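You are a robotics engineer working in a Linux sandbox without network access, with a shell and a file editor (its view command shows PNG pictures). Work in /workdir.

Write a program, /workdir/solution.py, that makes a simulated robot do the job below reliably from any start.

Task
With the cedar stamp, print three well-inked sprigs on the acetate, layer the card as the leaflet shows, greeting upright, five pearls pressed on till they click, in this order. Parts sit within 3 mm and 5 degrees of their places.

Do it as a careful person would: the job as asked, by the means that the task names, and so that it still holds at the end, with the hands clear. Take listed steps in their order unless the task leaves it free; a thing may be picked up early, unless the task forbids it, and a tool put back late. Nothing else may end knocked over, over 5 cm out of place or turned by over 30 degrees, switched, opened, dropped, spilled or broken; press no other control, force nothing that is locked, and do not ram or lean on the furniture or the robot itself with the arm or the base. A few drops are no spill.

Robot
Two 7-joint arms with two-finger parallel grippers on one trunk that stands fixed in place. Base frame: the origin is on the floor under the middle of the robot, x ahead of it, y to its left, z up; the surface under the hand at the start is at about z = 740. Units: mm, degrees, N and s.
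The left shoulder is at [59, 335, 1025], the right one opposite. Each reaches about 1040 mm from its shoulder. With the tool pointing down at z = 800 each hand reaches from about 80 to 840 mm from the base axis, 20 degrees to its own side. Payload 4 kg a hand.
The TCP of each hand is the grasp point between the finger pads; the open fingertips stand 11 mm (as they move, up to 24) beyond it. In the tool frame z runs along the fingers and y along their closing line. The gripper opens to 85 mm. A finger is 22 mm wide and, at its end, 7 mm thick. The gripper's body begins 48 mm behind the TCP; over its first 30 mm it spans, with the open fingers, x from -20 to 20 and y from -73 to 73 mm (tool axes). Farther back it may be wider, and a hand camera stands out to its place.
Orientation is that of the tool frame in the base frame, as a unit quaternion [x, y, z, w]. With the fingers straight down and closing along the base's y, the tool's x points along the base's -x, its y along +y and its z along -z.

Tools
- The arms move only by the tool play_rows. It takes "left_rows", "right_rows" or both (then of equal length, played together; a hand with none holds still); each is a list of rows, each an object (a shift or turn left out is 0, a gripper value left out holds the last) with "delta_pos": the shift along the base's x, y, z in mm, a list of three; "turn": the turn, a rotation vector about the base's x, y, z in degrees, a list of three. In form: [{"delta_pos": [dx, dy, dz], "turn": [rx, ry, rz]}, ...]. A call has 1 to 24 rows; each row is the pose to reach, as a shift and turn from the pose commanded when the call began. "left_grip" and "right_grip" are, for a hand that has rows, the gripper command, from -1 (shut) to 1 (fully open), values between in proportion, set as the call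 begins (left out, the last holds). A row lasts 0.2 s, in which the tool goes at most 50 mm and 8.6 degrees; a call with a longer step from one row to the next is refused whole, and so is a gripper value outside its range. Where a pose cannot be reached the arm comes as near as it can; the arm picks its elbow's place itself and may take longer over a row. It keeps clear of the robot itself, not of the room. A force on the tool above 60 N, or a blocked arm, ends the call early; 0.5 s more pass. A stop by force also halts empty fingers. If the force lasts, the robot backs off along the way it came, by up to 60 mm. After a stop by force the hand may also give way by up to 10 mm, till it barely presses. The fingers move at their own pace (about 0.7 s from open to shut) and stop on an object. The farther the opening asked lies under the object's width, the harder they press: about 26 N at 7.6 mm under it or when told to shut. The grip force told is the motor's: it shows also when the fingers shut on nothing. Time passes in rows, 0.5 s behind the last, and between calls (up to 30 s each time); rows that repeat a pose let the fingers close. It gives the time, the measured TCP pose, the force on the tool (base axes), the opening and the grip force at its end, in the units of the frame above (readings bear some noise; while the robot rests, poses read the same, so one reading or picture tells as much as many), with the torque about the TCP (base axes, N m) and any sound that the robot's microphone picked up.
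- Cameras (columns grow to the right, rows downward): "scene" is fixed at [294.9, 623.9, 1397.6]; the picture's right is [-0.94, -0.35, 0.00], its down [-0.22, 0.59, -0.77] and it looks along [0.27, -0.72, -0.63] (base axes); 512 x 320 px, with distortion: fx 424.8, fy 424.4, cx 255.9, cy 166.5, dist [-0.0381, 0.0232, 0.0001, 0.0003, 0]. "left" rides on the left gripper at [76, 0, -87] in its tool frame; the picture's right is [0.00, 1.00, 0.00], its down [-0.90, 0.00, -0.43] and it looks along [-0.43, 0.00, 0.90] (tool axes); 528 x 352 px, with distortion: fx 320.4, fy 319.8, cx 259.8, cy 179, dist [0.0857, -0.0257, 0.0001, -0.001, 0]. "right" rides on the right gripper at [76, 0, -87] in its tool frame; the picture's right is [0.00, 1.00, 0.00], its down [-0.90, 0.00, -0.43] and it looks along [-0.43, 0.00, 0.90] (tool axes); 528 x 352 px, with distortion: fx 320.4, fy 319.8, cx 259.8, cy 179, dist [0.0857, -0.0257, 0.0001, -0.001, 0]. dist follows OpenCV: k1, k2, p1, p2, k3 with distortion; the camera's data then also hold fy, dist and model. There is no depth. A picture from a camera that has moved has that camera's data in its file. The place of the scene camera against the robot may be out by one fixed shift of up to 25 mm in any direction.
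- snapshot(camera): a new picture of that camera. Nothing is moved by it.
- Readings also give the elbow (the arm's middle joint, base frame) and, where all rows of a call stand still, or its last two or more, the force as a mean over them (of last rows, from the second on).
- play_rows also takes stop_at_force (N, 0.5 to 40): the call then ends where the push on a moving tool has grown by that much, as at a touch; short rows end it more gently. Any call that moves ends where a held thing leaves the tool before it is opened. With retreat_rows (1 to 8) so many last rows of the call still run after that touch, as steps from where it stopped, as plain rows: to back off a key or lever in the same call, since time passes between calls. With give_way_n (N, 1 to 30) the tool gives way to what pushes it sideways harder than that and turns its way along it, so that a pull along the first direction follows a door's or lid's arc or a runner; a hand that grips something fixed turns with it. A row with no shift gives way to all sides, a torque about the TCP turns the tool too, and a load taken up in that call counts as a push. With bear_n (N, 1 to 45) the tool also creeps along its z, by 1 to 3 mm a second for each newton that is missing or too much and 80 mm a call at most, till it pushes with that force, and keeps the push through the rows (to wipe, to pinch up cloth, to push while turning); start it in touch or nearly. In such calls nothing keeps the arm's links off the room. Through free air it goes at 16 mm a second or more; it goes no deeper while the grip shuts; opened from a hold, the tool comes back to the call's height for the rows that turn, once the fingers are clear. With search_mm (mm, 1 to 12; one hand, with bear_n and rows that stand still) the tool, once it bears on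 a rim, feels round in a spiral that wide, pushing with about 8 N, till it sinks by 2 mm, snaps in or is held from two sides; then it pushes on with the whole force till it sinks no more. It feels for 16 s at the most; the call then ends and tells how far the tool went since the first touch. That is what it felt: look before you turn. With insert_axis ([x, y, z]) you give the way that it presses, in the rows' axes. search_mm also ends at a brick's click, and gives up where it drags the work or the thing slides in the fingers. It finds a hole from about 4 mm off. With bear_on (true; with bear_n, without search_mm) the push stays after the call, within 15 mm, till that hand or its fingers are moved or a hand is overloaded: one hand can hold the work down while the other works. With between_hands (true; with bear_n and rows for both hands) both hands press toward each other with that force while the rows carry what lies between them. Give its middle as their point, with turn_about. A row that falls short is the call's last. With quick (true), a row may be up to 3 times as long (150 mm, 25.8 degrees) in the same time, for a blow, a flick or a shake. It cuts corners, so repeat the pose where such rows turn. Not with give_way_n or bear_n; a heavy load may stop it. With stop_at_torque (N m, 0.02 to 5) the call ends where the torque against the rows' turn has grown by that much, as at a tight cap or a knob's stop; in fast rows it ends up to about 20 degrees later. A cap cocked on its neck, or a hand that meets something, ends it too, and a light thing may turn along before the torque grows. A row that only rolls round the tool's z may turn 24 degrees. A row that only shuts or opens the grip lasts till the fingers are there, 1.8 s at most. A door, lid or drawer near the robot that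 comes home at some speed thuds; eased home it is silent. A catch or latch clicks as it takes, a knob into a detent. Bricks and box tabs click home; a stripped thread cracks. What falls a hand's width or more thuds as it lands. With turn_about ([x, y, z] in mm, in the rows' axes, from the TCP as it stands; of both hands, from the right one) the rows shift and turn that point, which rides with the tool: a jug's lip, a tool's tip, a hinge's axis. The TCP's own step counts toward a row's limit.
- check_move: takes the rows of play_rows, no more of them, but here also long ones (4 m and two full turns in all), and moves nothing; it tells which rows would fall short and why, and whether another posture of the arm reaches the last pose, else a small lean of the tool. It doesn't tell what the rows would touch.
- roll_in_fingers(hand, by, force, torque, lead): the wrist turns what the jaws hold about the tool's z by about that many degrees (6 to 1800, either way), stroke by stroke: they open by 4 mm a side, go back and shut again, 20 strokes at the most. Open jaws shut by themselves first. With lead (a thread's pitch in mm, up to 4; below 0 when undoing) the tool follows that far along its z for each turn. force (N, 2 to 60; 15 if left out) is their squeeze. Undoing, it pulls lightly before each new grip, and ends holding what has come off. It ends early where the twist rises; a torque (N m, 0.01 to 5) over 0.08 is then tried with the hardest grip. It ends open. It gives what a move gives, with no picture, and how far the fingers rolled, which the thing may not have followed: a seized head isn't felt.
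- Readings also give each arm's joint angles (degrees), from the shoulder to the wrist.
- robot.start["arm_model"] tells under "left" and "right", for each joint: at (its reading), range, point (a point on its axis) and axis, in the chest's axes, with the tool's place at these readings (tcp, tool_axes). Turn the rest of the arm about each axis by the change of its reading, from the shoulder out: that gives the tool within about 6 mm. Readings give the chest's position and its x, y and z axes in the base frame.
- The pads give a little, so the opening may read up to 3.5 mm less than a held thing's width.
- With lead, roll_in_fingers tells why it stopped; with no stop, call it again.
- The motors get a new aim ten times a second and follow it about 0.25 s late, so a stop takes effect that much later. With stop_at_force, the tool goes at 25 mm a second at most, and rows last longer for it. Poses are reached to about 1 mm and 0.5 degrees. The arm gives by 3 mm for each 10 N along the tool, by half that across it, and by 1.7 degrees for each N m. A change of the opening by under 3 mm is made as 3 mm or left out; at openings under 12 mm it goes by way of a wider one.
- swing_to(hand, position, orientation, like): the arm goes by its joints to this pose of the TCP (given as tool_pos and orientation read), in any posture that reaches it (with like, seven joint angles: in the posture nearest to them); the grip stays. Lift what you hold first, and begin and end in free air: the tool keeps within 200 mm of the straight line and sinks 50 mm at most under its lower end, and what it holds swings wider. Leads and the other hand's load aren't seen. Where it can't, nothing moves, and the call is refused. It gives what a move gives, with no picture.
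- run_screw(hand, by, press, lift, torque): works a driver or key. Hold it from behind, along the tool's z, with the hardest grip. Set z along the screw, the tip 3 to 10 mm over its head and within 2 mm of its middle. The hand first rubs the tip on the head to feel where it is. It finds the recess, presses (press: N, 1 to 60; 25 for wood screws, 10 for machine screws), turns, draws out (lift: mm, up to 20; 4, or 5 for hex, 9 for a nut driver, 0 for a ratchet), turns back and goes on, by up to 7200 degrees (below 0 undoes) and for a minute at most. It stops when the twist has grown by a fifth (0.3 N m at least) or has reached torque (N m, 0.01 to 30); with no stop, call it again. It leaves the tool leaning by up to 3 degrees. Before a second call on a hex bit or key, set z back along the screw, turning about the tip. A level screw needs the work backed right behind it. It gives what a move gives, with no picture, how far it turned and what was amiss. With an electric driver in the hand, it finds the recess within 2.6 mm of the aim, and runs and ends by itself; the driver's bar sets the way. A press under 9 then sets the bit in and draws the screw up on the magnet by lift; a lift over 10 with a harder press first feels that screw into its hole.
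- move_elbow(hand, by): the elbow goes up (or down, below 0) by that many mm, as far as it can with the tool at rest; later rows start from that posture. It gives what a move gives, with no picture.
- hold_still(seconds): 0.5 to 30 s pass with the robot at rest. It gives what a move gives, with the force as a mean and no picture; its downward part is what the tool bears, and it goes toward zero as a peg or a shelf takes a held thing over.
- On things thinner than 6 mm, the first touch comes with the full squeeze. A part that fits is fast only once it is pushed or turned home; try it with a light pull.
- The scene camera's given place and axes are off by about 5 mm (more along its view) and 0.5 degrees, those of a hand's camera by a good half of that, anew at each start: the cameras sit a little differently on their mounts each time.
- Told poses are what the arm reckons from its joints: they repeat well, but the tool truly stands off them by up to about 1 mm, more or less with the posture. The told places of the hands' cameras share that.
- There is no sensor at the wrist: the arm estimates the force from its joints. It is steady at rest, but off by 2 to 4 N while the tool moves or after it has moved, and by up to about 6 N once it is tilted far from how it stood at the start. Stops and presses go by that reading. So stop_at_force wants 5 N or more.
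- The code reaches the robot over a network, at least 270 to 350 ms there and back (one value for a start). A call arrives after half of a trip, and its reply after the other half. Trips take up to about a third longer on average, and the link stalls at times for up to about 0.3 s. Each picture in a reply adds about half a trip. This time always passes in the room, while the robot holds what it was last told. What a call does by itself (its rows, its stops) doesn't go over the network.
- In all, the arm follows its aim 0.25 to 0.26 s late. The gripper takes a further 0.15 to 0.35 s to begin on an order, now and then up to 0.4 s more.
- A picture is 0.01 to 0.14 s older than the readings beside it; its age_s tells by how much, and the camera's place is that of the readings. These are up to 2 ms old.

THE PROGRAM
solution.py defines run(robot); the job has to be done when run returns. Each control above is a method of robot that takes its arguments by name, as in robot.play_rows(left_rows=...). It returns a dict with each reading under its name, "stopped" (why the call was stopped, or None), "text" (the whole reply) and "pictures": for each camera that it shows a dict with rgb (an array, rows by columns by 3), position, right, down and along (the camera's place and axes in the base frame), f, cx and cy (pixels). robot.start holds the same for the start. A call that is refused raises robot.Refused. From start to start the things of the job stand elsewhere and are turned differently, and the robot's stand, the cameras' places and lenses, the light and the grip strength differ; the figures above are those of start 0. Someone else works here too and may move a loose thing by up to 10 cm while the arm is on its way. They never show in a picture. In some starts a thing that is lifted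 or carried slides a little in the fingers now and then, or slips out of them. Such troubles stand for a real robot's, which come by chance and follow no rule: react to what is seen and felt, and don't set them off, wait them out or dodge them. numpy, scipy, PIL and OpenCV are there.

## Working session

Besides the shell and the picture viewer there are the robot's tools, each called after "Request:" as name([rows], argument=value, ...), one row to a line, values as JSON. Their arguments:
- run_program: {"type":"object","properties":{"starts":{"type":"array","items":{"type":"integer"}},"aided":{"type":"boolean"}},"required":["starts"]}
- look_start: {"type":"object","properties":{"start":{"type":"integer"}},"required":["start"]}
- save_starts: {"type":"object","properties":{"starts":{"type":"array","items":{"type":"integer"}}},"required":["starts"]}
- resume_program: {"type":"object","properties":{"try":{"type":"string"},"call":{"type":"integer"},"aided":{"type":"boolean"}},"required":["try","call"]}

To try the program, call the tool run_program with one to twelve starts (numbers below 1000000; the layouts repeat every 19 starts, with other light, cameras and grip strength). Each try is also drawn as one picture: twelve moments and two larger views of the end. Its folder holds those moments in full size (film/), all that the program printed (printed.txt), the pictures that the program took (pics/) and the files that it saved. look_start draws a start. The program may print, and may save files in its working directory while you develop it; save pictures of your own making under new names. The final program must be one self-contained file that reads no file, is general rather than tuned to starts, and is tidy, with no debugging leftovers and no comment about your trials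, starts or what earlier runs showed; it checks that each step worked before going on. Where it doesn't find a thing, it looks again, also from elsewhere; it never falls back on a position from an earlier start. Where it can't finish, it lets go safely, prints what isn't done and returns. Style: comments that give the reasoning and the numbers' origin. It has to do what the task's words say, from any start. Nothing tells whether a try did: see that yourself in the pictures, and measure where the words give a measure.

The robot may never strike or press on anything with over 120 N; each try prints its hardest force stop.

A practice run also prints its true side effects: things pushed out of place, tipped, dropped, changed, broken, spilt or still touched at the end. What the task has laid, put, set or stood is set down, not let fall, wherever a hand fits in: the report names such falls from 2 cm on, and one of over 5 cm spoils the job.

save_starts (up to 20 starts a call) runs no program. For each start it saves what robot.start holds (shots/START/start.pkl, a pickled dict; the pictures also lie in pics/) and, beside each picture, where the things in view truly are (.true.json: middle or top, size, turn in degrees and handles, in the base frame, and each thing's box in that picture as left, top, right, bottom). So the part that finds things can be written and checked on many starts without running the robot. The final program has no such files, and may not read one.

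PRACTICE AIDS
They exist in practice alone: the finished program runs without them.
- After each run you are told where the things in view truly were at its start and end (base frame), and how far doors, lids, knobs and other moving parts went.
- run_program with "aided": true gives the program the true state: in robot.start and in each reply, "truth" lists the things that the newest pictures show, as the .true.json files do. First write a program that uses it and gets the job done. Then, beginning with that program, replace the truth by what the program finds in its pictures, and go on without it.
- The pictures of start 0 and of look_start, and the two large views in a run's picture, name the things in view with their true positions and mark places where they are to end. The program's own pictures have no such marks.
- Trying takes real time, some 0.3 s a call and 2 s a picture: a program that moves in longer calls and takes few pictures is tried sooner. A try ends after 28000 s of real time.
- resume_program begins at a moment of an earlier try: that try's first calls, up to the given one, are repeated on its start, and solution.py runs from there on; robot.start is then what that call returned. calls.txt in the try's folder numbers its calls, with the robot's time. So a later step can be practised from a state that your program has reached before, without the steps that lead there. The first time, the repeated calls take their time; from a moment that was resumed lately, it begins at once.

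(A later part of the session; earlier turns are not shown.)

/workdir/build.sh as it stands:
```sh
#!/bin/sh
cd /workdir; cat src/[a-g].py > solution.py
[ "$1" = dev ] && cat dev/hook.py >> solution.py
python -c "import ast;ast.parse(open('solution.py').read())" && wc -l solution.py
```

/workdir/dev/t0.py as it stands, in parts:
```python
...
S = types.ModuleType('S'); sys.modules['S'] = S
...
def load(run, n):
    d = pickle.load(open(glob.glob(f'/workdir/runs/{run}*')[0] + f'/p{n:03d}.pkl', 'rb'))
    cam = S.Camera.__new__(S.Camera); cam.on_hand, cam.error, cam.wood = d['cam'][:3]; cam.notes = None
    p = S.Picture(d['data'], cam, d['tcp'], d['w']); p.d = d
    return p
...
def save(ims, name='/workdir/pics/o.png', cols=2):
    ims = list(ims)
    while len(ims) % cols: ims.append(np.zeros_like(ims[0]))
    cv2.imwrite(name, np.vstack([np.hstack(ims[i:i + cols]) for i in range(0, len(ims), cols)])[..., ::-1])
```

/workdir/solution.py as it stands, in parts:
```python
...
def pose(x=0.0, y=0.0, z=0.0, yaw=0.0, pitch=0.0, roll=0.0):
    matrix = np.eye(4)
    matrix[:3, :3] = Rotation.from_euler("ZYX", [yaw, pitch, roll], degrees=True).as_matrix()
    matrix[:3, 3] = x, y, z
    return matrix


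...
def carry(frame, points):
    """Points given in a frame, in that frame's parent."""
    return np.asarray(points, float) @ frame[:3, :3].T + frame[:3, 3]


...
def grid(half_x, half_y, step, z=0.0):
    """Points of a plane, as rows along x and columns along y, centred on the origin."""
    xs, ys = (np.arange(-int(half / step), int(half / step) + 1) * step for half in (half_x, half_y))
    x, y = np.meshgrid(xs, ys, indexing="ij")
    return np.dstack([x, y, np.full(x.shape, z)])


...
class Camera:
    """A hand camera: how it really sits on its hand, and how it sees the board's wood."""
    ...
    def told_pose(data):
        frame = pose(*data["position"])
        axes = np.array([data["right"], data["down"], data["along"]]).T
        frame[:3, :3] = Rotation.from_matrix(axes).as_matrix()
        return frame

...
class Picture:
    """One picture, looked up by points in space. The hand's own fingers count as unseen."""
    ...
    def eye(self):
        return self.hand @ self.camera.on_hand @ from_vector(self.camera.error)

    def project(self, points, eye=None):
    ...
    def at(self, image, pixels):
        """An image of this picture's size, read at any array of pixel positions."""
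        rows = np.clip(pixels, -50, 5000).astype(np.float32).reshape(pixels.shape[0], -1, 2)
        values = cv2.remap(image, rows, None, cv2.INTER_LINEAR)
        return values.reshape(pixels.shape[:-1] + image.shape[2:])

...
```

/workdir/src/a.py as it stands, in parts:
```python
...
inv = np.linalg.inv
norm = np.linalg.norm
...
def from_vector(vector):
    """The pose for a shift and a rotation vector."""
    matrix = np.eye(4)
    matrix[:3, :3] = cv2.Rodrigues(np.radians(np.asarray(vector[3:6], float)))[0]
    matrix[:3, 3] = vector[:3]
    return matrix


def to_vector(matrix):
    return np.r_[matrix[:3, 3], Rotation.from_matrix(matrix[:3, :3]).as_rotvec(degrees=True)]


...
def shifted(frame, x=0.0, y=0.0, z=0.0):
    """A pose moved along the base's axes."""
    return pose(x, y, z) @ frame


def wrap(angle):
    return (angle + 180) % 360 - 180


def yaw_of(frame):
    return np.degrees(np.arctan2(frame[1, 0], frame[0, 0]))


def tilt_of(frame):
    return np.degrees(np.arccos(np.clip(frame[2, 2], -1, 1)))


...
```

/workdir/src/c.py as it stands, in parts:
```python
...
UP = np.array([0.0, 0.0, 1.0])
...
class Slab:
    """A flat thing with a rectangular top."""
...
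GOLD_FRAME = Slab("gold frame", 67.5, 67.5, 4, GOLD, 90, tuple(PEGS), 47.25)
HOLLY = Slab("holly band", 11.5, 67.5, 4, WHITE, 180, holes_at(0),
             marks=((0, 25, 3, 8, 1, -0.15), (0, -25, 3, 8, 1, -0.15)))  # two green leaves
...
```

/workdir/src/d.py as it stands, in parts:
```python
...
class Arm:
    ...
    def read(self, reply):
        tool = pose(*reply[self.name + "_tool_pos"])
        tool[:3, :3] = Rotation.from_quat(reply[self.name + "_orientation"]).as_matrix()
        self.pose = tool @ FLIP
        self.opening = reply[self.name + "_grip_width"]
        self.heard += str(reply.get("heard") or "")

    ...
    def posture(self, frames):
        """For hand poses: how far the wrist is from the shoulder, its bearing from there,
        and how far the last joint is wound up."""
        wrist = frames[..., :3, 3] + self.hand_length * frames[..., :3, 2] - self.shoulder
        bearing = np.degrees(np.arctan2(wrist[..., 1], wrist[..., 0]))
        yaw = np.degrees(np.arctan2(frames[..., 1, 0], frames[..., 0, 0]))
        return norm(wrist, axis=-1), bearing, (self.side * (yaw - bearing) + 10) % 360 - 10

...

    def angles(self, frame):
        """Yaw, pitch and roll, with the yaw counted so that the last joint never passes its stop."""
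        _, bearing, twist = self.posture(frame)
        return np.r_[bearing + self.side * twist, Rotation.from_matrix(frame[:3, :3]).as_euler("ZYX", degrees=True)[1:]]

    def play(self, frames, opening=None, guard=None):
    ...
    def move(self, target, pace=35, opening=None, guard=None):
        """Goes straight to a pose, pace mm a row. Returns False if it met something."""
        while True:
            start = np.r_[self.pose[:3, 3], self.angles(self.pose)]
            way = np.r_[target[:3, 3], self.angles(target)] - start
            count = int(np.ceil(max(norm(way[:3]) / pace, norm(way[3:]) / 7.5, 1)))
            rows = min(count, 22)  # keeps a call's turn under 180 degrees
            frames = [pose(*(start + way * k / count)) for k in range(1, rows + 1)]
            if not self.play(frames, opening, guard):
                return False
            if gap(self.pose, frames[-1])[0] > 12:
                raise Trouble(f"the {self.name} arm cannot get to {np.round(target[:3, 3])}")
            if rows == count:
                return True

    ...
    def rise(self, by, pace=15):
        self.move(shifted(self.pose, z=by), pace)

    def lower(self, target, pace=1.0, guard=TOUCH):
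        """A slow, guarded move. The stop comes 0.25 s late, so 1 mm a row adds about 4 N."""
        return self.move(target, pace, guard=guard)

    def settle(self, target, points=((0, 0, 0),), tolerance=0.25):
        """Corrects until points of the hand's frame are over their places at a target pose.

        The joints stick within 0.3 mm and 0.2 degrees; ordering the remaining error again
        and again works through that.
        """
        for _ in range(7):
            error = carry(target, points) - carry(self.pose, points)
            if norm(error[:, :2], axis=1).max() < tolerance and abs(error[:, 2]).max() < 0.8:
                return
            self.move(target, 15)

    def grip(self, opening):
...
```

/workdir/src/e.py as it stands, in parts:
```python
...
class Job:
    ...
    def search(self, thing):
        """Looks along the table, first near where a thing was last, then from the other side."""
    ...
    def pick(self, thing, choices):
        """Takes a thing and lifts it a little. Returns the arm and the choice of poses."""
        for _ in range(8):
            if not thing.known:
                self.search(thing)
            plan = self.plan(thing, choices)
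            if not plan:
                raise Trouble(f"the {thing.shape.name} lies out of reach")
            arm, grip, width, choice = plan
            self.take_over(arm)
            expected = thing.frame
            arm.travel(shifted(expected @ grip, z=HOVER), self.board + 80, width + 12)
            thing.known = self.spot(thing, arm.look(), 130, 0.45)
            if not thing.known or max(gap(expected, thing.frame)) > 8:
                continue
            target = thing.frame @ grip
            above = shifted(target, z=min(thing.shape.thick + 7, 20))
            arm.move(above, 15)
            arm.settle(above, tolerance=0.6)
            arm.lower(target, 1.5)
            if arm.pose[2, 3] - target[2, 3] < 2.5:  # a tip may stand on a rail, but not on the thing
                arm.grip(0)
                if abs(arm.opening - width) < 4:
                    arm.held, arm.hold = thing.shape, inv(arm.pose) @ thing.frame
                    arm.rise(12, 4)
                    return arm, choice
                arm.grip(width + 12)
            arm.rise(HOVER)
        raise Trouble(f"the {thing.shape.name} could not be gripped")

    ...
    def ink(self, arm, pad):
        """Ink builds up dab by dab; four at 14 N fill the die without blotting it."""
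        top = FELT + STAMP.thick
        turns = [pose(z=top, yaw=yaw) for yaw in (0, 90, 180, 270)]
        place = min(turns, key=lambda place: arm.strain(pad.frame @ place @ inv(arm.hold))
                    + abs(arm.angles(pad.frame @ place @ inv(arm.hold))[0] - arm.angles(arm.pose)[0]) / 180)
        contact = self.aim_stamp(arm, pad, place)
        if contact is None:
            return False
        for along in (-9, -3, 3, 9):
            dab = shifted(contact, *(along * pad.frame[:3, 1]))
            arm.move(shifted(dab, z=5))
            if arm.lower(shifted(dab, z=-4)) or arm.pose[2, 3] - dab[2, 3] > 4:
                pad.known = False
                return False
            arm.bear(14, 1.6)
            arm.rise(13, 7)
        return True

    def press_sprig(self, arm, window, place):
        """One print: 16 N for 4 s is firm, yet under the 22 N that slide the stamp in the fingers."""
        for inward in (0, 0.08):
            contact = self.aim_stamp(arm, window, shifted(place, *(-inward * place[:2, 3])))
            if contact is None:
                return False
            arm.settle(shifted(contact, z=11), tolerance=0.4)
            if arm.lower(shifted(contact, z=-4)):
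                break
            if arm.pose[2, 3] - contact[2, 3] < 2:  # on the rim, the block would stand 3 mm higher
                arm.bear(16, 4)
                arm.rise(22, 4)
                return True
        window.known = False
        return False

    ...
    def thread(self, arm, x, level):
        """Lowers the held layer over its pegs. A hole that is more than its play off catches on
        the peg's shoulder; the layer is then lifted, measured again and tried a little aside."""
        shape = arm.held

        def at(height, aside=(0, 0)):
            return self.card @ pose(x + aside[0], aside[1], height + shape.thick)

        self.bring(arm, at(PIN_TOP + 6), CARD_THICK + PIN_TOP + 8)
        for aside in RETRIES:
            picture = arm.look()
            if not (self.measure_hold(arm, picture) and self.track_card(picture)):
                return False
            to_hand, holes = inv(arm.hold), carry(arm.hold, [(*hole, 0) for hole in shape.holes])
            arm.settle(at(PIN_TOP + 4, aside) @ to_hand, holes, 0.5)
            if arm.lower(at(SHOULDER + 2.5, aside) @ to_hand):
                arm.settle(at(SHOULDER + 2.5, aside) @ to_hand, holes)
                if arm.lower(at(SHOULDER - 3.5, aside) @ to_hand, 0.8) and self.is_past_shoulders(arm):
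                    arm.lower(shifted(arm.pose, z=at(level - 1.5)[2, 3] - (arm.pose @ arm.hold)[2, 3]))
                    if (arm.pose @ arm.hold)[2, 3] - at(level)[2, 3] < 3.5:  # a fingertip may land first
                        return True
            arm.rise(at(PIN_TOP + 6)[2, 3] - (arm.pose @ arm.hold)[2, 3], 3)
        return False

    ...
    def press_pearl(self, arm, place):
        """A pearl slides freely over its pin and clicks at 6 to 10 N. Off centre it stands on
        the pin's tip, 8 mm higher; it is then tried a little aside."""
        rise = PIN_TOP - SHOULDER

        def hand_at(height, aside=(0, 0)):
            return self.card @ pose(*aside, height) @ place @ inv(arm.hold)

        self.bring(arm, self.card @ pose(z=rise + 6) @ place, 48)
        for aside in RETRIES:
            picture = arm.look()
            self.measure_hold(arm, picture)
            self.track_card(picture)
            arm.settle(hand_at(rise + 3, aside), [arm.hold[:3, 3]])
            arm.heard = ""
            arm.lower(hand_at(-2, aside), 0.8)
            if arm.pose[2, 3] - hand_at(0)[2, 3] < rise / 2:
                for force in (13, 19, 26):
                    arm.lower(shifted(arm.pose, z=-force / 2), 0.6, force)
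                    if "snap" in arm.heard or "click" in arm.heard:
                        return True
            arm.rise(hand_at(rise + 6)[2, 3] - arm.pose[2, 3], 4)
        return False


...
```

View /workdir/pics/o.png

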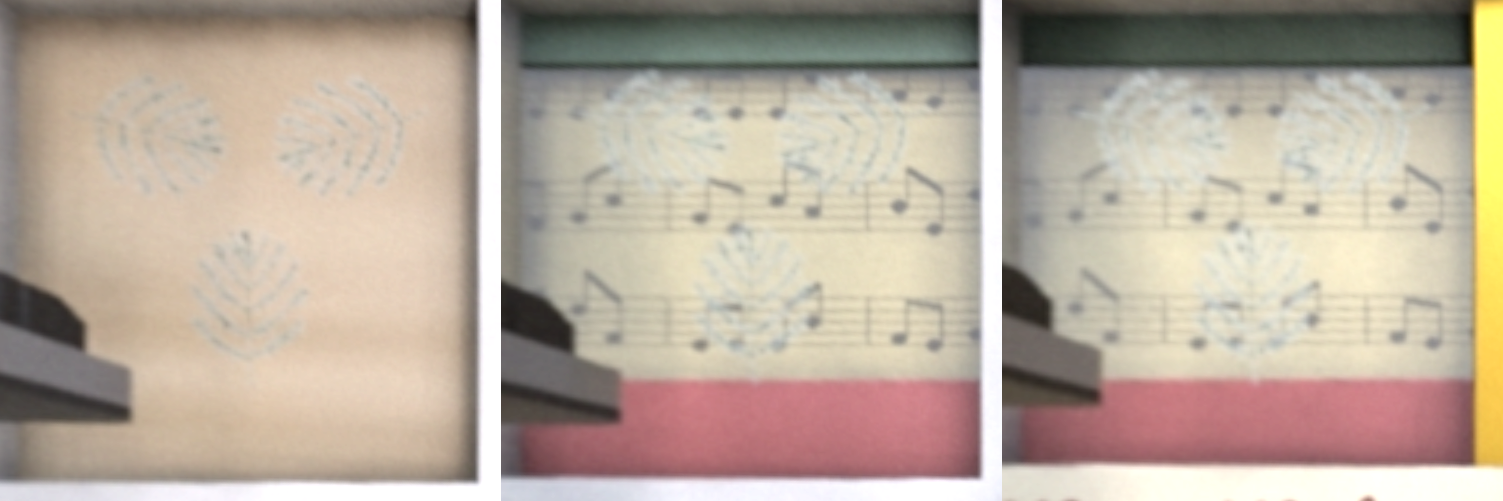

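```bash
cd /workdir && for d in runs/0*; do echo "$d $(ls $d | wc -l) $(wc -l < $d/calls.txt) $(grep -c bear_n $d/calls.txt)"; done; ls -t pics | head -40; grep -o 'bear_n[^,}]*' runs/0*/calls.txt | awk -F: '{print $1, $NF}' | uniq -c | head -60
```

```text
runs/002_start0 22 36 0
runs/003_start0 22 106 0
runs/004_start0 13 60 0
runs/005_start0 7 6 0
runs/006_start0 10 89 0
runs/007_start0 10 155 0
runs/008_start0 37 116 0
runs/009_start0 18 168 0
runs/010_start18 28 87 0
runs/010_start2 28 87 0
runs/010_start6 28 87 0
runs/011_start0 8 40 0
runs/012_start0 7 92 0
runs/013_start0 71 487 0
runs/014_start0 7 93 0
runs/015_start0 7 366 0
o.png
a.png
b.png
m_right1.png
m_right0.png
m_left1.png
m_left0.png
m_scene1.png
m_scene0.png
```

```bash
cd /workdir && for r in 004 005 006 007 008 009 012; do echo "== $r"; ls runs/${r}_start0 | tr '\n' ' '; echo; cut -c1-160 runs/${r}_start0/printed.txt | grep -iE 'dab|ink|bear|print|press' | head -14; done; head -5 runs/006_start0/calls.txt
```

```text
== 004
calls.txt end.pkl endr.pkl film film.png held.pkl p0.pkl p1.pkl p2.pkl p3.pkl pics printed.txt solution.py 
l bear 5 -> [566.3 289.7 790.2] [89.68  0.08 -0.08] F [-0.5  1.3  4.6] w 36.0 25.8 t 17.8 
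l bear 5 -> [563.8 132.8 781.7] [90.32 -0.   -0.16] F [-0.2 -0.6  4.9] w 36.0 26.4 t 26.6 
l bear 12 -> [566.3 290.4 789.9] [90.16  0.16 -0.32] F [ 0.3  0.4 12.4] w 36.0 25.7 t 37.2 
l bear 12 -> [562.4  86.  781.5] [89.68 -0.08  0.08] F [-1.6  1.  10.6] w 36.0 26.0 t 46.9 
l bear 25 -> [567.4 289.5 786.2] [90.    0.16 -0.49] F [-4.9 -0.1 23. ] w 36.0 25.3 t 58.3 
l bear 25 -> [517.5 133.4 777.8] [90.    0.08  0.41] F [-5.8  2.9 24.7] w 36.0 25.5 t 68.8 
l bear 12 -> [517.5  85.9 777.7] [90.08  0.    0.16] F [-1.6  1.   9.7] w 36.0 25.9 t 80.6 
== 005
calls.txt film film.png held.pkl pics printed.txt solution.py 
    L.go([670,165,779],hold=1); L.grip(0); L.go([670,165,815]); o=snap(robot,'left','held'); print(tr(o,'stamp'))
== 006
calls.txt endc.pkl endd.pkl endr.pkl film film.png held.pkl pics printed.txt solution.py 
l bear 8 -> [566.4 289.  788.9] [89.68 -0.08 -0.24] F [-0.4 -0.6  7.5] w 36.0 25.9 t 18.7 
l bear 15 -> [566.7 131.9 780.3] [90.16  0.08 -0.08] F [-3.8  2.5 12.5] w 36.0 26.3 t 29.6 
l bear 15 -> [565.9 289.2 788.6] [90.32  0.16 -0.16] F [-1.5  1.1 14. ] w 36.0 25.8 t 38.7 
l bear 15 -> [566.5  87.1 780.1] [89.68  0.   -0.16] F [-3.6  1.8 15.3] w 36.0 26.1 t 48.5 
l bear 15 -> [567.3 290.1 788.7] [90.16 -0.08 -0.24] F [-0.9 -0.8 14.7] w 36.0 25.7 t 61.5 
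l bear 15 -> [540.  132.5 780. ] [89.84  0.08 -0.24] F [-2.1  2.1 13. ] w 36.0 25.6 t 70.9 
l bear 15 -> [566.5 290.4 788.2] [89.84  0.08 -0.24] F [-0.8 -0.3 14.5] w 36.0 25.6 t 80.4 
l bear 15 -> [571.  304.9 788.3] [89.84  0.   -0.32] F [-2.   0.2 15.1] w 36.0 25.9 t 89.2 
l bear 15 -> [561.8 274.2 788.4] [90.    0.08 -0.24] F [-0.9 -0.1 13.5] w 36.0 25.6 t 98.0 
l bear 15 -> [540.1  87.  779.8] [90.16 -0.   -0.16] F [-2.7  3.1 13.4] w 36.0 25.6 t 107.6 
l bear 15 -> [566.8 289.6 788.2] [89.6   0.   -0.16] F [-1.3 -0.6 13.8] w 36.0 25.3 t 117.2 
l bear 15 -> [513.1 132.7 779.5] [90.16 -0.   -0.16] F [-2.   2.9 15.3] w 36.0 25.3 t 130.1 
l bear 15 -> [566.5 290.6 787.7] [89.51  0.   -0.32] F [-1.5 -0.1 15.5] w 36.0 25.1 t 139.8 
l bear 8 -> [513.   86.8 779.3] [90.32 -0.    0.  ] F [-0.2  2.   6.7] w 36.0 25.8 t 149.5 
== 007
calls.txt endd.pkl ende.pkl endf.pkl endr.pkl film film.png pics printed.txt solution.py 
l bear 15 -> [569.2 290.2 789.1] [90.    0.08 -0.24] F [-3.   0.8 14.8] w 36.0 25.9 t 18.6 
l bear 15 -> [572.  305.7 789.1] [90.   -0.   -0.16] F [-1.4  0.1 14.7] w 36.0 25.6 t 26.9 
l bear 15 -> [563.7 274.1 789. ] [90.   -0.16  0.  ] F [-2.2 -0.7 14.9] w 36.0 25.4 t 35.3 
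l bear 17 -> [567.2 132.6 780.3] [90.08  0.    0.16] F [-5.1  2.9 17.5] w 36.0 25.6 t 47.3 
l bear 15 -> [569.1 290.  788.6] [90.08 -0.   -0.32] F [-2.6  0.2 15.1] w 36.0 25.5 t 56.2 
l bear 15 -> [572.6 305.  788.4] [90.16 -0.   -0.16] F [-1.4 -0.4 14.3] w 36.0 25.7 t 64.6 
l bear 15 -> [563.3 273.9 788.3] [89.68 -0.16 -0.  ] F [-1.5  0.3 14. ] w 36.0 25.6 t 72.6 
l bear 15 -> [567.9 290.2 788.6] [90.16 -0.   -0.32] F [-0.5 -0.2 13.4] w 36.0 25.5 t 81.0 
l bear 15 -> [573.4 305.  788.6] [90.16  0.24 -0.08] F [-1.4  2.2 14.2] w 36.0 26.0 t 89.4 
l bear 15 -> [563.8 275.4 788.4] [90.32  0.24 -0.08] F [-1.6  1.3 15.1] w 36.0 26.8 t 97.8 
l bear 17 -> [567.6  87.2 779.6] [90.   -0.16 -0.16] F [-4.2  3.4 17.2] w 36.0 26.0 t 110.5 
l bear 15 -> [569.1 290.3 787.9] [89.84 -0.08 -0.57] F [ 0.3  0.5 14.5] w 36.0 25.8 t 123.1 
l bear 15 -> [574.5 304.3 787.9] [90.4   0.08 -0.08] F [-1.1  0.8 14.4] w 36.0 26.3 t 134.9 
l bear 15 -> [564.4 274.7 787.9] [90.   -0.16 -0.49] F [-0.7  0.  15.4] w 36.0 25.7 t 146.9 
== 008
acetate_done.pkl acetate_down.pkl acetate_held.pkl acetate_hover.pkl acetate_pre.pkl all.pkl calls.txt film film.png gold_done.pkl gold_down.pkl gold_held.pkl gold_hover.pkl gold_pre.pkl green spacer_done.pkl green spacer_down.pkl green spacer_held.pkl green spacer_hover.pkl green spacer_pre.pkl greeting_done.pkl greeting_down.pkl greeting_held.pkl greeting_hover.pkl greeting_pre.pkl holly_done.pkl holly_down.pkl holly_held.pkl holly_hover.pkl holly_pre.pkl pics printed.txt red ribbon_done.pkl red ribbon_down.pkl red ribbon_held.pkl red ribbon_hover.pkl red ribbon_pre.pkl solution.py 
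== 009
a_done.pkl a_down.pkl a_held.pkl a_hover.pkl a_in.pkl a_pre.pkl b_done.pkl b_down.pkl b_held.pkl b_hover.pkl b_in.pkl b_pre.pkl calls.txt film film.png pics printed.txt solution.py 
l bear 6 -> [564.3 -34.6 800.8] [ 0.    0.11 -0.34] F [0.8 1.8 4.4] w 16.0 25.8 t 183.8 
l bear 10 -> [564.3 -34.5 799.7] [ 0.   -0.   -0.23] F [-2.3  3.   9.2] w 16.0 25.8 t 186.3 ['heard: snap']
l bear 14 -> [564.3 -34.9 799.5] [ 0.    0.11 -0.34] F [-2.9  2.8 13.5] w 16.0 26.0 t 188.8 
l bear 18 -> [564.5 -35.2 799.2] [ 0.    0.23 -0.34] F [-4.4  4.  18. ] w 16.0 25.5 t 191.2 
l bear 6 -> [ 566.4 -146.8  807.6] [ 0.    0.23 -0.11] F [1.  0.2 5.8] w 16.0 26.2 t 222.1 
l bear 10 -> [ 566.4 -147.1  807.5] [ 0.    0.23 -0.34] F [0.5 0.5 9.4] w 16.0 25.7 t 224.5 
l bear 14 -> [ 567.4 -148.   807.3] [ 0.12  0.46 -0.46] F [ 0.2  0.6 13.5] w 16.0 25.7 t 226.9 
l bear 18 -> [ 568.6 -148.6  806.3] [ 0.12  0.69 -0.69] F [ 1.2 -0.2 17.5] w 16.0 26.4 t 229.4 
== 012
calls.txt film film.png log.pkl pics printed.txt solution.py 
1 1.9 s play_rows
2 5.3 s play_rows
3 6.8 s play_rows
4 8.7 s play_rows
5 9.9 s play_rows
```

```bash
cd /workdir && tail -22 runs/007_start0/solution.py | cut -c1-220; tail -16 runs/006_start0/solution.py | cut -c1-220; cd dev; cat > u3.py <<'EOF'
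from t0 import *
ims=[]
for f in ('004_start0/endr','006_start0/endd','007_start0/endd'):
    d=pickle.load(open(f'/workdir/runs/{f}.pkl','rb'))
    while 'rgb' not in d:
        print(d.keys()); d=d.get('pictures') or d.get('pic') or next(v for v in d.values() if isinstance(v,dict))
    cam=S.Camera(d,np.eye(4)); cam.on_hand=np.eye(4); p=S.Picture.__new__(S.Picture)
    p.camera=cam; p.focal=np.array([d['f'],d['fy']]); p.centre=np.array([d['cx'],d['cy']]); p.lens=d['dist']
    g=S.carry(S.pose(540,110,747),S.grid(50,50,0.2))[::-1,::-1]
    ims.append(np.clip(p.at(d['rgb'],p.project(g,cam.told_pose(d)))*1.4,0,255).astype(np.uint8))
save(ims,cols=3)
EOF
python u3.py
```

```text
    return [(t['centre'],t['yaw'],t['tilt'],t['foot_top_z']) for t in o['truth'] if name in t['name']]
def press(A,x,y,z,f,n,up=805):
    A.go([x,y,up]); A.go([x,y,z+3],hold=1)
    A.rel([0,0,-12],12,stop_at_force=5)
    A.rows([{}]*n,tag=f'bear {f}',bear_n=f)
    A.rel([0,0,25],2)
def run(robot):
    L=Arm(robot,'left'); R=Arm(robot,'right')
    R.go([450,-420,1000],[-20])
    L.go([670,165,830],[90],grip=60)
    L.go([670,165,779],hold=1); L.grip(0); L.go([670,165,815])
    P=[(27,23),(27,-23),(0,23),(0,-23),(-27,23),(-27,-23)]
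    for k,(ink,fp,n) in enumerate([([(15,8)]*3,17,24),([(15,8)]*6,17,24),([(15,24)]*6,17,24),([],17,24),([(15,8)]*3,10,24),([(8,8)]*3,17,24)]):
        dx,dy=P[k]
        for j,(fi,ni) in enumerate(ink): press(L,567+[0,5,-5][j%3],290+[0,15,-15][j%3],789,fi,ni)
        press(L,540+dx,110+dy,781,fp,n)
    L.go([670,165,815]); L.go([670,165,784]); L.rel([0,0,-12],12,stop_at_force=5); L.grip(60); L.rel([0,0,40],2)
    L.go([450,420,1000],[20])
    R.go([540,0,900],[-90]);R.go([540,110,820],[-90]); snap(robot,'right','endr')
    R.go([540,85,780],[-90,-8]); snap(robot,'right','endd')
    R.go([520,110,800],[-10]); snap(robot,'right','ende')
    R.go([540,110,810],[-180]); snap(robot,'right','endf')
    A.rel([0,0,35],3)
def run(robot):
    L=Arm(robot,'left'); R=Arm(robot,'right')
    R.go([450,-420,1000],[-20])
    L.go([670,165,830],[90],grip=60)
    L.go([670,165,779],hold=1); L.grip(0); L.go([670,165,815]); o=snap(robot,'left','held'); print(tr(o,'stamp'))
    P=[(27,23),(27,-23),(0,23),(0,-23),(-27,23),(-27,-23)]
    for k,(ink,fp,n) in enumerate([([(8,8)],15,8),([(15,8)],15,8),([(15,24)],15,8),([(15,8)]*3,15,8),([(15,8)],15,24),([(15,8)],8,8)]):
        dx,dy=P[k]
        for j,(fi,ni) in enumerate(ink): press(L,565+[0,5,-5][j],290+[0,15,-15][j],789,fi,ni)
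        press(L,540+dx,110+dy,781,fp,n)
    L.go([670,165,815]); L.go([670,165,784]); L.rel([0,0,-10],10,stop_at_force=5); L.grip(60); L.rel([0,0,40],2)
    L.go([450,420,1000],[20])
    R.go([540,0,900],[-90]);R.go([540,110,820],[-90]); snap(robot,'right','endr')
    R.go([540,65,780],[-90,-8]); snap(robot,'right','endc')
    R.go([540,85,780],[-90,-8]); snap(robot,'right','endd')
dict_keys(['pic', 'cam', 'truth', 'o'])
dict_keys(['pic', 'cam', 'truth', 'o'])
dict_keys(['pic', 'cam', 'truth', 'o'])
```

View /workdir/pics/o.png

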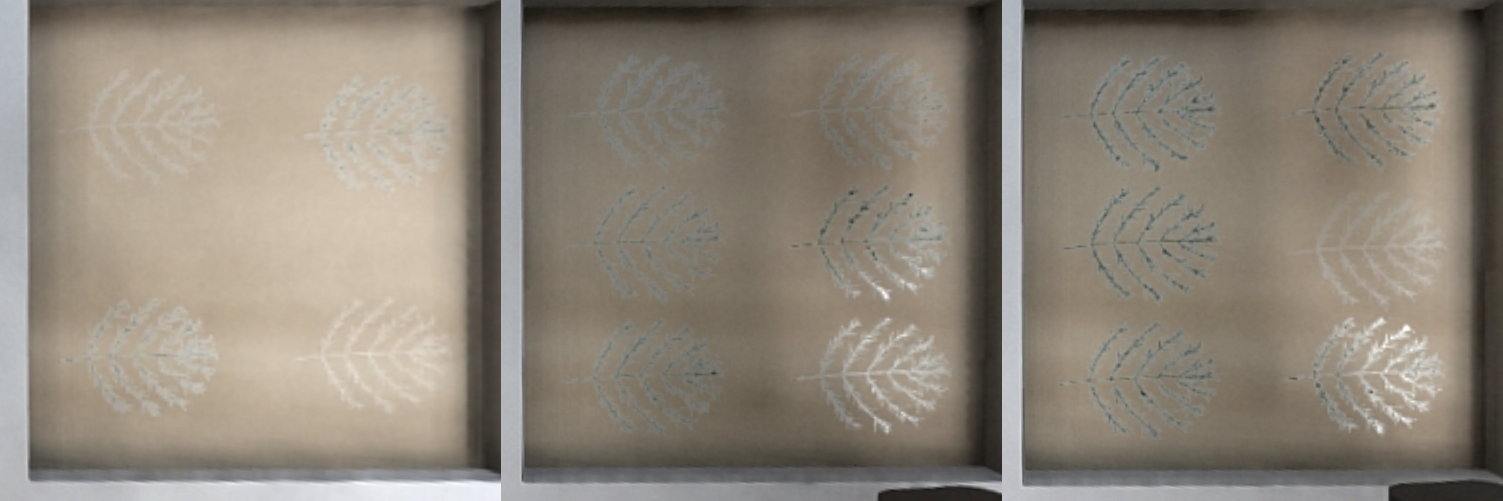

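```bash
cd /workdir && awk '/^\[(69|7[0-4]|149|15[0-4]|17[89]|18[0-8]) /' runs/013_start0/dev.log | grep '  \. ' | cut -c1-150; awk '/^\[(44[0-4]|457|458|459|460|461|47[5-9]|48[0-3]) /' runs/013_start0/dev.log | grep '  \. ' | cut -c1-150; python - <<'EOF'
import pickle
import numpy as np
for s in (0,5):
    d=pickle.load(open(f'/workdir/shots/{s}/start.pkl','rb'))
    m=d['arm_model']['left']; print({k:(np.round(v,3).tolist()) for k,v in m.items() if not isinstance(v,str)}, d['chest position'])
EOF
```

```text
[69 t156]   . l 1  [563.9, 127.9, 793.8] F [0.7, 0.7, 1.8] w 36.0 25.5 J7 83.2 
[70 t157]   . l 1  [563.6, 129.3, 793.9] F [0.4, -0.2, 1.1] w 36.0 25.7 J7 83.6 
[71 t158]   . l 1  [563.6, 129.2, 793.7] F [0.3, -0.5, 0.1] w 36.0 26.0 J7 84.0 
[72 t162]   . l 16 {'stop_at_force': 6} [563.6, 128.6, 782.7] F [0.0, -0.5, 1.1] w 36.0 25.9 J7 83.5 ["stopped in row 16 (left hand): the force on the
[73 t167]   . l 20 {'bear_n': 16} [563.9, 128.6, 782.5] F [-4.5, 0.6, 16.7] w 36.0 25.9 J7 83.5 
[74 t169]   . l 6  [563.6, 128.9, 795.7] F [0.3, -0.1, -1.9] w 36.0 25.3 J7 83.4 
[149 t293]   . l 1  [528.1, 110.2, 793.3] F [1.8, -0.3, -0.7] w 36.0 25.9 J7 -8.0 
[150 t294]   . l 1  [529.7, 109.8, 793.8] F [1.9, -0.4, -0.8] w 36.0 26.2 J7 -8.0 
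[151 t295]   . l 1  [529.0, 109.6, 794.5] F [1.1, -0.4, 0.5] w 36.0 25.3 J7 -8.0 
[152 t299]   . l 16 {'stop_at_force': 6} [529.4, 110.2, 782.3] F [0.3, 0.1, 1.1] w 36.0 25.4 J7 -7.6 ["stopped in row 16 (left hand): the force on the
[153 t304]   . l 20 {'bear_n': 16} [529.6, 110.2, 782.0] F [-3.7, 2.5, 16.3] w 36.0 25.5 J7 -7.5 
[154 t306]   . l 6  [529.3, 110.0, 795.4] F [2.1, -0.3, -0.6] w 36.0 25.2 J7 -8.2 
[178 t348]   . l 1  [563.5, 89.8, 793.4] F [0.3, -0.2, 0.1] w 36.0 25.9 J7 -100.5 
[179 t352]   . l 16 {'stop_at_force': 6} [563.5, 89.9, 781.8] F [1.2, -0.3, 1.6] w 36.0 25.7 J7 -100.2 ["stopped in row 16 (left hand): the force on t
[180 t357]   . l 20 {'bear_n': 16} [563.9, 89.8, 781.5] F [-3.4, 1.4, 15.2] w 36.0 25.3 J7 -100.2 
[181 t359]   . l 6  [563.2, 89.8, 795.8] F [0.9, 0.2, -0.7] w 36.0 25.7 J7 -100.8 
[182 t360]   . l 1  [563.0, 89.9, 807.1] F [1.9, 0.0, -0.1] w 36.0 26.1 J7 -101.3 
[183 t365]   . l 22  [650.6, 148.3, 808.2] F [0.3, 1.1, -0.2] w 36.0 25.8 J7 40.2 
[184 t367]   . l 5  [670.8, 163.0, 808.0] F [2.6, 0.5, -1.2] w 36.0 25.5 J7 74.5 
[185 t368]   . l 1  [669.6, 162.6, 789.1] F [-0.1, -0.1, -0.6] w 36.0 25.2 J7 74.4 
[186 t372]   . l 17 {'stop_at_force': 6} [670.1, 162.9, 781.0] F [0.5, -0.1, 2.2] w 36.0 25.6 J7 74.4 ["stopped in row 13 (left hand): the force on th
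[187 t373]   . l 1 {'left_grip': 0.12941176470588234} [670.1, 162.9, 781.0] F [0.4, 0.1, 1.5] w 47.9 0.1 J7 74.4 
[188 t375]   . l 4  [670.0, 162.6, 836.2] F [0.4, -0.5, -1.7] w 47.9 0.2 J7 74.2 
[440 t749]   . l 1  [566.5, -35.2, 811.4] F [2.7, 0.5, -0.8] w 15.6 25.6 J7 8.8 
[441 t750]   . l 1  [565.7, -35.2, 811.1] F [1.5, 0.0, -0.1] w 15.6 25.4 J7 8.8 
[442 t751]   . l 1  [565.8, -35.2, 811.1] F [2.9, 1.5, -0.9] w 15.6 25.9 J7 8.2 
[443 t755]   . l 16 {'stop_at_force': 6} [565.6, -34.9, 800.3] F [2.0, 0.2, 2.0] w 15.6 25.5 J7 8.3 
[444 t758]   . l 11 {'stop_at_force': 13} [565.5, -34.9, 799.0] F [-1.0, 2.1, 10.5] w 15.6 26.1 J7 8.4 ['heard: snap']
[457 t781]   . l 1  [566.6, -146.2, 811.2] F [1.0, -0.3, -0.3] w 16.0 25.1 J7 -82.6 
[458 t782]   . l 1  [566.6, -146.2, 811.2] F [1.1, 0.0, -0.4] w 16.0 26.0 J7 -82.6 
[459 t783]   . l 1  [566.8, -146.2, 811.5] F [1.1, -0.4, -0.3] w 16.0 25.8 J7 -82.8 
[460 t787]   . l 17 {'stop_at_force': 6} [566.9, -146.4, 800.3] F [0.2, 0.3, 3.0] w 16.0 25.5 J7 -82.5 
[461 t790]   . l 11 {'stop_at_force': 13} [566.3, -146.4, 799.1] F [-1.6, 1.0, 9.7] w 16.0 25.3 J7 -82.4 ['heard: snap']
[475 t817]   . l 1  [672.0, -34.5, 813.0] F [1.7, -0.2, -0.5] w 16.0 25.2 J7 156.4 
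[476 t818]   . l 1  [671.1, -36.0, 811.7] F [1.5, -0.6, 0.4] w 16.0 25.5 J7 156.7 
[477 t819]   . l 1  [672.3, -35.6, 813.0] F [2.4, 0.3, 0.0] w 16.0 25.8 J7 156.2 
[478 t820]   . l 1  [671.9, -34.6, 811.7] F [1.6, 0.0, -0.5] w 16.0 25.3 J7 156.9 
[479 t821]   . l 1  [671.1, -35.6, 813.2] F [0.6, -0.1, 0.3] w 16.0 25.6 J7 156.3 
[480 t822]   . l 1  [671.6, -35.8, 811.8] F [0.4, 1.2, -1.3] w 16.0 25.6 J7 156.0 
[481 t823]   . l 1  [671.8, -35.3, 812.2] F [1.3, 0.5, -1.2] w 16.0 26.4 J7 156.1 
[482 t827]   . l 16 {'stop_at_force': 6} [672.3, -35.3, 802.1] F [1.2, -0.4, 2.3] w 16.0 25.9 J7 156.8 
[483 t830]   . l 11 {'stop_at_force': 13} [672.6, -35.2, 800.8] F [1.7, 0.4, 9.3] w 16.0 26.1 J7 157.1 ['heard: snap']Traceback (most recent call last):
  File "<stdin>", line 5, in <module>
    return _wrapfunc(a, 'round', decimals=decimals, out=out)
    return _wrapit(obj, method, *args, **kwds)
    result = getattr(arr, method)(*args, **kwds)
numpy._core._exceptions._UFuncOutputCastingError: Cannot cast ufunc 'multiply' output from dtype('float64') to dtype('bool') with casting rule 'same_kind'
```

```bash
cd /workdir && python - <<'EOF'
import re
def sub(f, a, b, n=1):
    s = open(f).read(); assert s.count(a) >= 1, (f, a); open(f, 'w').write(s.replace(a, b) if n == 0 else s.replace(a, b, n))
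sub('src/c.py', 'HOLLY = Slab("holly band", 11.5,', 'HOLLY = Slab("holly band", 11,')
sub('src/d.py', '''    def angles(self, frame):
        """Yaw, pitch and roll, with the yaw counted so that the last joint never passes its stop."""
        _, bearing, twist = self.posture(frame)
        return np.r_[bearing + self.side * twist, Rotation.from_matrix(frame[:3, :3]).as_euler("ZYX", degrees=True)[1:]]
''', '''    def coordinates(self, frame):
        """Place, lean about the base's x and y, and yaw. On a straight line between two sets of
        these the wrist goes straight as well, and the last joint never passes its stop."""
        _, bearing, twist = self.posture(frame)
        axis = np.cross(UP, frame[:3, 2])
        lean = np.r_[frame[:3, 3], axis / (norm(axis) + 1e-12) * tilt_of(frame)]
        wound = bearing + self.side * twist
        return np.r_[lean[:5], wound + wrap(yaw_of(inv(from_vector(lean)) @ frame) - wound)]
''')
sub('src/d.py', '''            start = np.r_[self.pose[:3, 3], self.angles(self.pose)]
            way = np.r_[target[:3, 3], self.angles(target)] - start
''', '''            start = self.coordinates(self.pose)
            way = self.coordinates(target) - start
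''')
sub('src/d.py', '''            frames = [pose(*(start + way * k / count)) for k in range(1, rows + 1)]
''', '''            stations = start + np.outer(np.arange(1, rows + 1) / count, way)
            frames = [from_vector([*station[:5], 0]) @ pose(yaw=station[5]) for station in stations]
''')
sub('src/d.py', '''    def settle(self, target, points=((0, 0, 0),), tolerance=0.25):
        """Corrects until points of the hand's frame are over their places at a target pose.

        The joints stick within 0.3 mm and 0.2 degrees; ordering the remaining error again
        and again works through that.
        """
        for _ in range(7):
            error = carry(target, points) - carry(self.pose, points)
            if norm(error[:, :2], axis=1).max() < tolerance and abs(error[:, 2]).max() < 0.8:
                return
            self.move(target, 15)
''', '''    def settle(self, target, points=((0, 0, 0),), tolerance=0.45):
        """Corrects until points of the hand's frame are over their places at a target pose.

        The joints stick and then jump by up to 1 mm, so a small error is ordered only in part.
        """
        for _ in range(6):
            error = carry(target, points) - carry(self.pose, points)
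            if norm(error[:, :2], axis=1).max() < tolerance and abs(error[:, 2]).max() < 1.2:
                return
            step = to_vector(inv(self.pose) @ target)
            self.move(self.pose @ from_vector(step * (0.6 if abs(error).max() < 1.5 else 1)), 15)
''')
sub('src/e.py', '''abs(arm.angles(pad.frame @ place @ inv(arm.hold))[0] - arm.angles(arm.pose)[0])''', '''abs(arm.coordinates(pad.frame @ place @ inv(arm.hold))[5] - arm.coordinates(arm.pose)[5])''')
sub('src/e.py', 'if arm.lower(shifted(dab, z=-4))', 'if arm.lower(shifted(dab, z=-9))')
sub('src/e.py', 'if arm.lower(shifted(contact, z=-4))', 'if arm.lower(shifted(contact, z=-9))')
sub('src/e.py', 'arm.rise(13, 7)', 'arm.rise(15, 7)')
sub('src/e.py', "arm.settle(above, tolerance=0.6)", "arm.settle(above, tolerance=0.8)")
sub('src/e.py', "arm.settle(shifted(contact, z=11), tolerance=0.4)", "arm.settle(shifted(contact, z=11), tolerance=0.6)")
sub('src/e.py', "@ to_hand, holes, 0.5)", "@ to_hand, holes, 1)")
sub('src/e.py', "arm.lower(shifted(arm.pose, z=-force / 2), 0.6, force)", "arm.lower(shifted(arm.pose, z=-force * 0.8), force / 22, force)")
EOF
cat > dev/summ.py <<'EOF'
import sys, re, glob
for d in sys.argv[1:]:
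  for d in sorted(glob.glob(f'/workdir/runs/{d}*')):
    L = open(d + '/dev.log').read().split('\n')
    pr = [l for l in open(d + '/printed.txt').read().split('\n') if l and not l.startswith('done:')]
    ev = [l for l in L if '  . ' not in l]
    def c(k): return sum(k in l for l in ev)
    print('==', d.split('/')[-1], ev[-2][:40], f"picks {c('] pick ')} holds {c('measure_hold')} tracks {c('track_card')} searches {c('SEARCHED')}", pr)
    for l in ev:
        m = re.search(r' m(\d\.\d\d) s', l)
        if 'False' in l or 'None' in l or 'SEARCHED' in l or 'Error' in l or ("unknown" in l and '[] unk' not in l) or (m and float(m[1]) < 0.78 and ('measure_hold' in l or 'is_seated' in l)): print('  ', l[:200])
    for l in L:
        if '  . ' in l and ('reach' in l or 'thud' in l or 'left the' in l or 'above 60' in l or 'blocked' in l or 'leaves' in l): print('  ', l[:260])
EOF
./build.sh dev
```

```text
1336 solution.py
```

Request:
run_program(starts=[0,1,2,3], aided=true)

```text
start 0: the program ran to its end; ended at 1375 s after 807 calls; force stops 0; side effects: none; picture: runs/016_start0/film.png
truly, at the start (base frame, mm): cedar stamp middle [670.0, 165.0, 758.0], turned -90.0 degrees; framed acetate window middle [540.0, 110.0, 750.0], turned -90.0 degrees; red ribbon band middle [660.0, -290.0, 757.0], turned -90.0 degrees; green spacer band middle [738.0, -290.0, 757.0], turned -90.0 degrees; gold card frame middle [540.0, -290.0, 757.0], turned -90.0 degrees; cream greeting band middle [495.0, -90.0, 757.0], turned -90.0 degrees; white holly band middle [742.0, -90.0, 761.0], turned -90.0 degrees; large red pearl middle [740.0, 40.0, 754.0], turned -90.0 degrees; large red pearl middle [675.0, 40.0, 754.0], turned -90.0 degrees; large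 red pearl middle [740.0, 98.0, 754.0], turned -90.0 degrees; large red pearl middle [675.0, 98.0, 754.0], turned -90.0 degrees; large red pearl middle [720.0, 294.0, 748.0], turned 62.0 degrees; music paper card back middle [620.0, -90.0, 764.0], turned -90.0 degrees; card project board middle [620.0, -90.0, 755.0], turned -90.0 degrees; green ink pad middle [565.0, 290.0, 748.0], turned -90.0 degrees
truly, at the end (base frame, mm): cedar stamp middle [751.0, 149.0, 758.0], turned -91.0 degrees; framed acetate window middle [622.0, -92.0, 760.0], turned -90.0 degrees; red ribbon band middle [574.0, -92.0, 753.0], turned -90.0 degrees; green spacer band middle [674.0, -92.0, 753.0], turned -90.0 degrees; gold card frame middle [622.0, -92.0, 767.0], turned -90.0 degrees; cream greeting band middle [566.0, -92.0, 771.0], turned -90.0 degrees; white holly band middle [678.0, -92.0, 775.0], turned -90.0 degrees; large red pearl middle [566.0, -35.0, 782.0], turned -29.0 degrees; large red pearl middle [678.0, -36.0, 782.0], turned -105.0 degrees; large red pearl middle [565.0, -147.0, 782.0], turned -74.0 degrees; large red pearl middle [677.0, -148.0, 782.0], turned 2.0 degrees; red napkin middle [564.0, -545.0, 757.0], its own corners [[629.0, -448.0, 745.0], [587.0, -514.0, 740.0], [487.0, -640.0, 741.0], [609.0, -533.0, 778.0]], 28% lying open; green ink pad middle [565.0, 289.0, 748.0], turned -89.0 degrees; folded cream t-shirt middle [773.0, -543.0, 771.0], turned -89.0 degrees; folded cream t-shirt middle [766.0, -538.0, 750.0], turned -91.0 degrees; music paper card back middle [621.0, -92.0, 764.0], turned -90.0 degrees
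done: the sprigs
done: the green band
done: the red band
done: the acetate window
done: the gold frame
done: the holly band
done: the greeting band
a pearl does not click onto its pin
1 of the pearls are not on; not done: the pearls

start 1: the program ran to its end; ended at 528 s after 278 calls; force stops 0; side effects: kc holly broken; picture: runs/016_start1/film.png
truly, at the start (base frame, mm): cedar stamp middle [670.0, 165.0, 758.0], turned -90.0 degrees; framed acetate window middle [540.0, 110.0, 750.0], turned -90.0 degrees; red ribbon band middle [660.0, -290.0, 757.0], turned -90.0 degrees; green spacer band middle [738.0, -290.0, 757.0], turned -90.0 degrees; gold card frame middle [540.0, -290.0, 757.0], turned -90.0 degrees; cream greeting band middle [495.0, -90.0, 757.0], turned -90.0 degrees; white holly band middle [742.0, -90.0, 761.0], turned -90.0 degrees; large red pearl middle [740.0, 40.0, 754.0], turned -90.0 degrees; large red pearl middle [675.0, 40.0, 754.0], turned -90.0 degrees; large red pearl middle [740.0, 98.0, 754.0], turned -90.0 degrees; large red pearl middle [675.0, 98.0, 754.0], turned -90.0 degrees; large red pearl middle [699.0, 294.0, 748.0], turned -145.0 degrees; music paper card back middle [620.0, -90.0, 764.0], turned -90.0 degrees; card project board middle [620.0, -90.0, 755.0], turned -90.0 degrees; green ink pad middle [565.0, 290.0, 748.0], turned -90.0 degrees; card leaflet middle [914.0, -98.0, 873.0], turned -92.0 degrees
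truly, at the end (base frame, mm): cedar stamp middle [670.0, 163.0, 758.0], turned -90.0 degrees; framed acetate window middle [621.0, -91.0, 760.0], turned -90.0 degrees; red ribbon band middle [574.0, -91.0, 753.0], turned -90.0 degrees; green spacer band middle [673.0, -91.0, 753.0], turned -90.0 degrees; gold card frame middle [621.0, -90.0, 767.0], turned -90.0 degrees; cream greeting band middle [495.0, -90.0, 757.0], turned -90.0 degrees; white holly band middle [742.0, -90.0, 761.0], turned -90.0 degrees; large red pearl middle [740.0, 40.0, 754.0], turned -90.0 degrees; large red pearl middle [675.0, 40.0, 754.0], turned -90.0 degrees; large red pearl middle [740.0, 98.0, 754.0], turned -90.0 degrees; large red pearl middle [675.0, 98.0, 754.0], turned -90.0 degrees; large red pearl middle [699.0, 294.0, 748.0], turned -145.0 degrees; red napkin middle [564.0, -545.0, 757.0], its own corners [[629.0, -448.0, 745.0], [587.0, -514.0, 740.0], [487.0, -640.0, 741.0], [609.0, -533.0, 778.0]], 28% lying open; green ink pad middle [565.0, 291.0, 748.0], turned -90.0 degrees; folded cream t-shirt middle [773.0, -543.0, 771.0], turned -89.0 degrees; folded cream t-shirt middle [766.0, -538.0, 750.0], turned -91.0 degrees
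done: the sprigs
done: the green band
done: the red band
done: the acetate window
done: the gold frame
the holly band could not be gripped; not done: the holly band, the greeting band, the pearls

start 2: the program ran to its end; ended at 375 s after 195 calls; force stops 0; side effects: none; picture: runs/016_start2/film.png
truly, at the start (base frame, mm): cedar stamp middle [670.0, 315.0, 758.0], turned -90.0 degrees; framed acetate window middle [540.0, 260.0, 750.0], turned -90.0 degrees; red ribbon band middle [660.0, -140.0, 757.0], turned -90.0 degrees; green spacer band middle [738.0, -140.0, 757.0], turned -90.0 degrees; gold card frame middle [540.0, -140.0, 757.0], turned -90.0 degrees; cream greeting band middle [495.0, 60.0, 757.0], turned -90.0 degrees; white holly band middle [717.0, 84.0, 757.0], turned -86.0 degrees; large red pearl middle [740.0, 190.0, 754.0], turned -90.0 degrees; large red pearl middle [675.0, 190.0, 754.0], turned -90.0 degrees; large red pearl middle [740.0, 248.0, 754.0], turned -90.0 degrees; large red pearl middle [675.0, 248.0, 754.0], turned -90.0 degrees; large red pearl middle [740.0, 306.0, 754.0], turned -90.0 degrees; green ink pad middle [565.0, 440.0, 748.0], turned -90.0 degrees; music paper card back middle [620.0, 60.0, 764.0], turned -90.0 degrees; card project board middle [620.0, 60.0, 755.0], turned -90.0 degrees
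truly, at the end (base frame, mm): cedar stamp middle [670.0, 314.0, 758.0], turned -90.0 degrees; framed acetate window middle [540.0, 260.0, 750.0], turned -90.0 degrees; red ribbon band middle [660.0, -140.0, 757.0], turned -90.0 degrees; green spacer band middle [738.0, -140.0, 757.0], turned -90.0 degrees; gold card frame middle [540.0, -140.0, 757.0], turned -90.0 degrees; cream greeting band middle [495.0, 60.0, 757.0], turned -90.0 degrees; white holly band middle [717.0, 84.0, 757.0], turned -86.0 degrees; large red pearl middle [740.0, 190.0, 754.0], turned -90.0 degrees; large red pearl middle [675.0, 190.0, 754.0], turned -90.0 degrees; large red pearl middle [740.0, 248.0, 754.0], turned -90.0 degrees; large red pearl middle [675.0, 248.0, 754.0], turned -90.0 degrees; large red pearl middle [740.0, 306.0, 754.0], turned -90.0 degrees; red napkin middle [564.0, -395.0, 757.0], its own corners [[630.0, -298.0, 745.0], [587.0, -364.0, 740.0], [487.0, -490.0, 741.0], [609.0, -383.0, 778.0]], 28% lying open; green ink pad middle [565.0, 440.0, 748.0], turned -90.0 degrees; folded cream t-shirt middle [773.0, -393.0, 771.0], turned -89.0 degrees; folded cream t-shirt middle [767.0, -388.0, 750.0], turned -91.0 degrees
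the stamp could not be brought to print; not done: the sprigs, the green band, the red band, the acetate window, the gold frame, the holly band, the greeting band, the pearls

start 3: the program ran to its end; ended at 368 s after 203 calls; force stops 0; side effects: none; picture: runs/016_start3/film.png
truly, at the start (base frame, mm): cedar stamp middle [670.0, 315.0, 758.0], turned -90.0 degrees; framed acetate window middle [540.0, 260.0, 750.0], turned -90.0 degrees; red ribbon band middle [660.0, -140.0, 757.0], turned -90.0 degrees; green spacer band middle [738.0, -140.0, 757.0], turned -90.0 degrees; gold card frame middle [540.0, -140.0, 757.0], turned -90.0 degrees; cream greeting band middle [495.0, 60.0, 757.0], turned -90.0 degrees; white holly band middle [742.0, 60.0, 761.0], turned -90.0 degrees; large red pearl middle [740.0, 190.0, 754.0], turned -90.0 degrees; large red pearl middle [675.0, 190.0, 754.0], turned -90.0 degrees; large red pearl middle [740.0, 248.0, 754.0], turned -90.0 degrees; large red pearl middle [675.0, 248.0, 754.0], turned -90.0 degrees; large red pearl middle [740.0, 306.0, 754.0], turned -90.0 degrees; green ink pad middle [565.0, 440.0, 748.0], turned -90.0 degrees; music paper card back middle [620.0, 60.0, 764.0], turned -90.0 degrees; card project board middle [620.0, 60.0, 755.0], turned -90.0 degrees; red napkin middle [564.0, -395.0, 757.0], its own corners [[630.0, -298.0, 745.0], [587.0, -364.0, 740.0], [487.0, -490.0, 741.0], [609.0, -383.0, 778.0]], 28% lying open
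truly, at the end (base frame, mm): cedar stamp middle [670.0, 314.0, 758.0], turned -90.0 degrees; framed acetate window middle [540.0, 260.0, 750.0], turned -90.0 degrees; red ribbon band middle [660.0, -140.0, 757.0], turned -90.0 degrees; green spacer band middle [738.0, -140.0, 757.0], turned -90.0 degrees; gold card frame middle [540.0, -140.0, 757.0], turned -90.0 degrees; cream greeting band middle [495.0, 60.0, 757.0], turned -90.0 degrees; white holly band middle [742.0, 60.0, 761.0], turned -90.0 degrees; large red pearl middle [740.0, 190.0, 754.0], turned -90.0 degrees; large red pearl middle [675.0, 190.0, 754.0], turned -90.0 degrees; large red pearl middle [740.0, 248.0, 754.0], turned -90.0 degrees; large red pearl middle [675.0, 248.0, 754.0], turned -90.0 degrees; large red pearl middle [740.0, 306.0, 754.0], turned -90.0 degrees; red napkin middle [564.0, -395.0, 757.0], its own corners [[630.0, -298.0, 745.0], [587.0, -364.0, 740.0], [487.0, -490.0, 741.0], [609.0, -383.0, 778.0]], 28% lying open; green ink pad middle [565.0, 439.0, 748.0], turned -90.0 degrees; folded cream t-shirt middle [773.0, -393.0, 771.0], turned -89.0 degrees; folded cream t-shirt middle [767.0, -388.0, 750.0], turned -91.0 degrees
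the stamp could not be brought to print; not done: the sprigs, the green band, the red band, the acetate window, the gold frame, the holly band, the greeting band, the pearls
```

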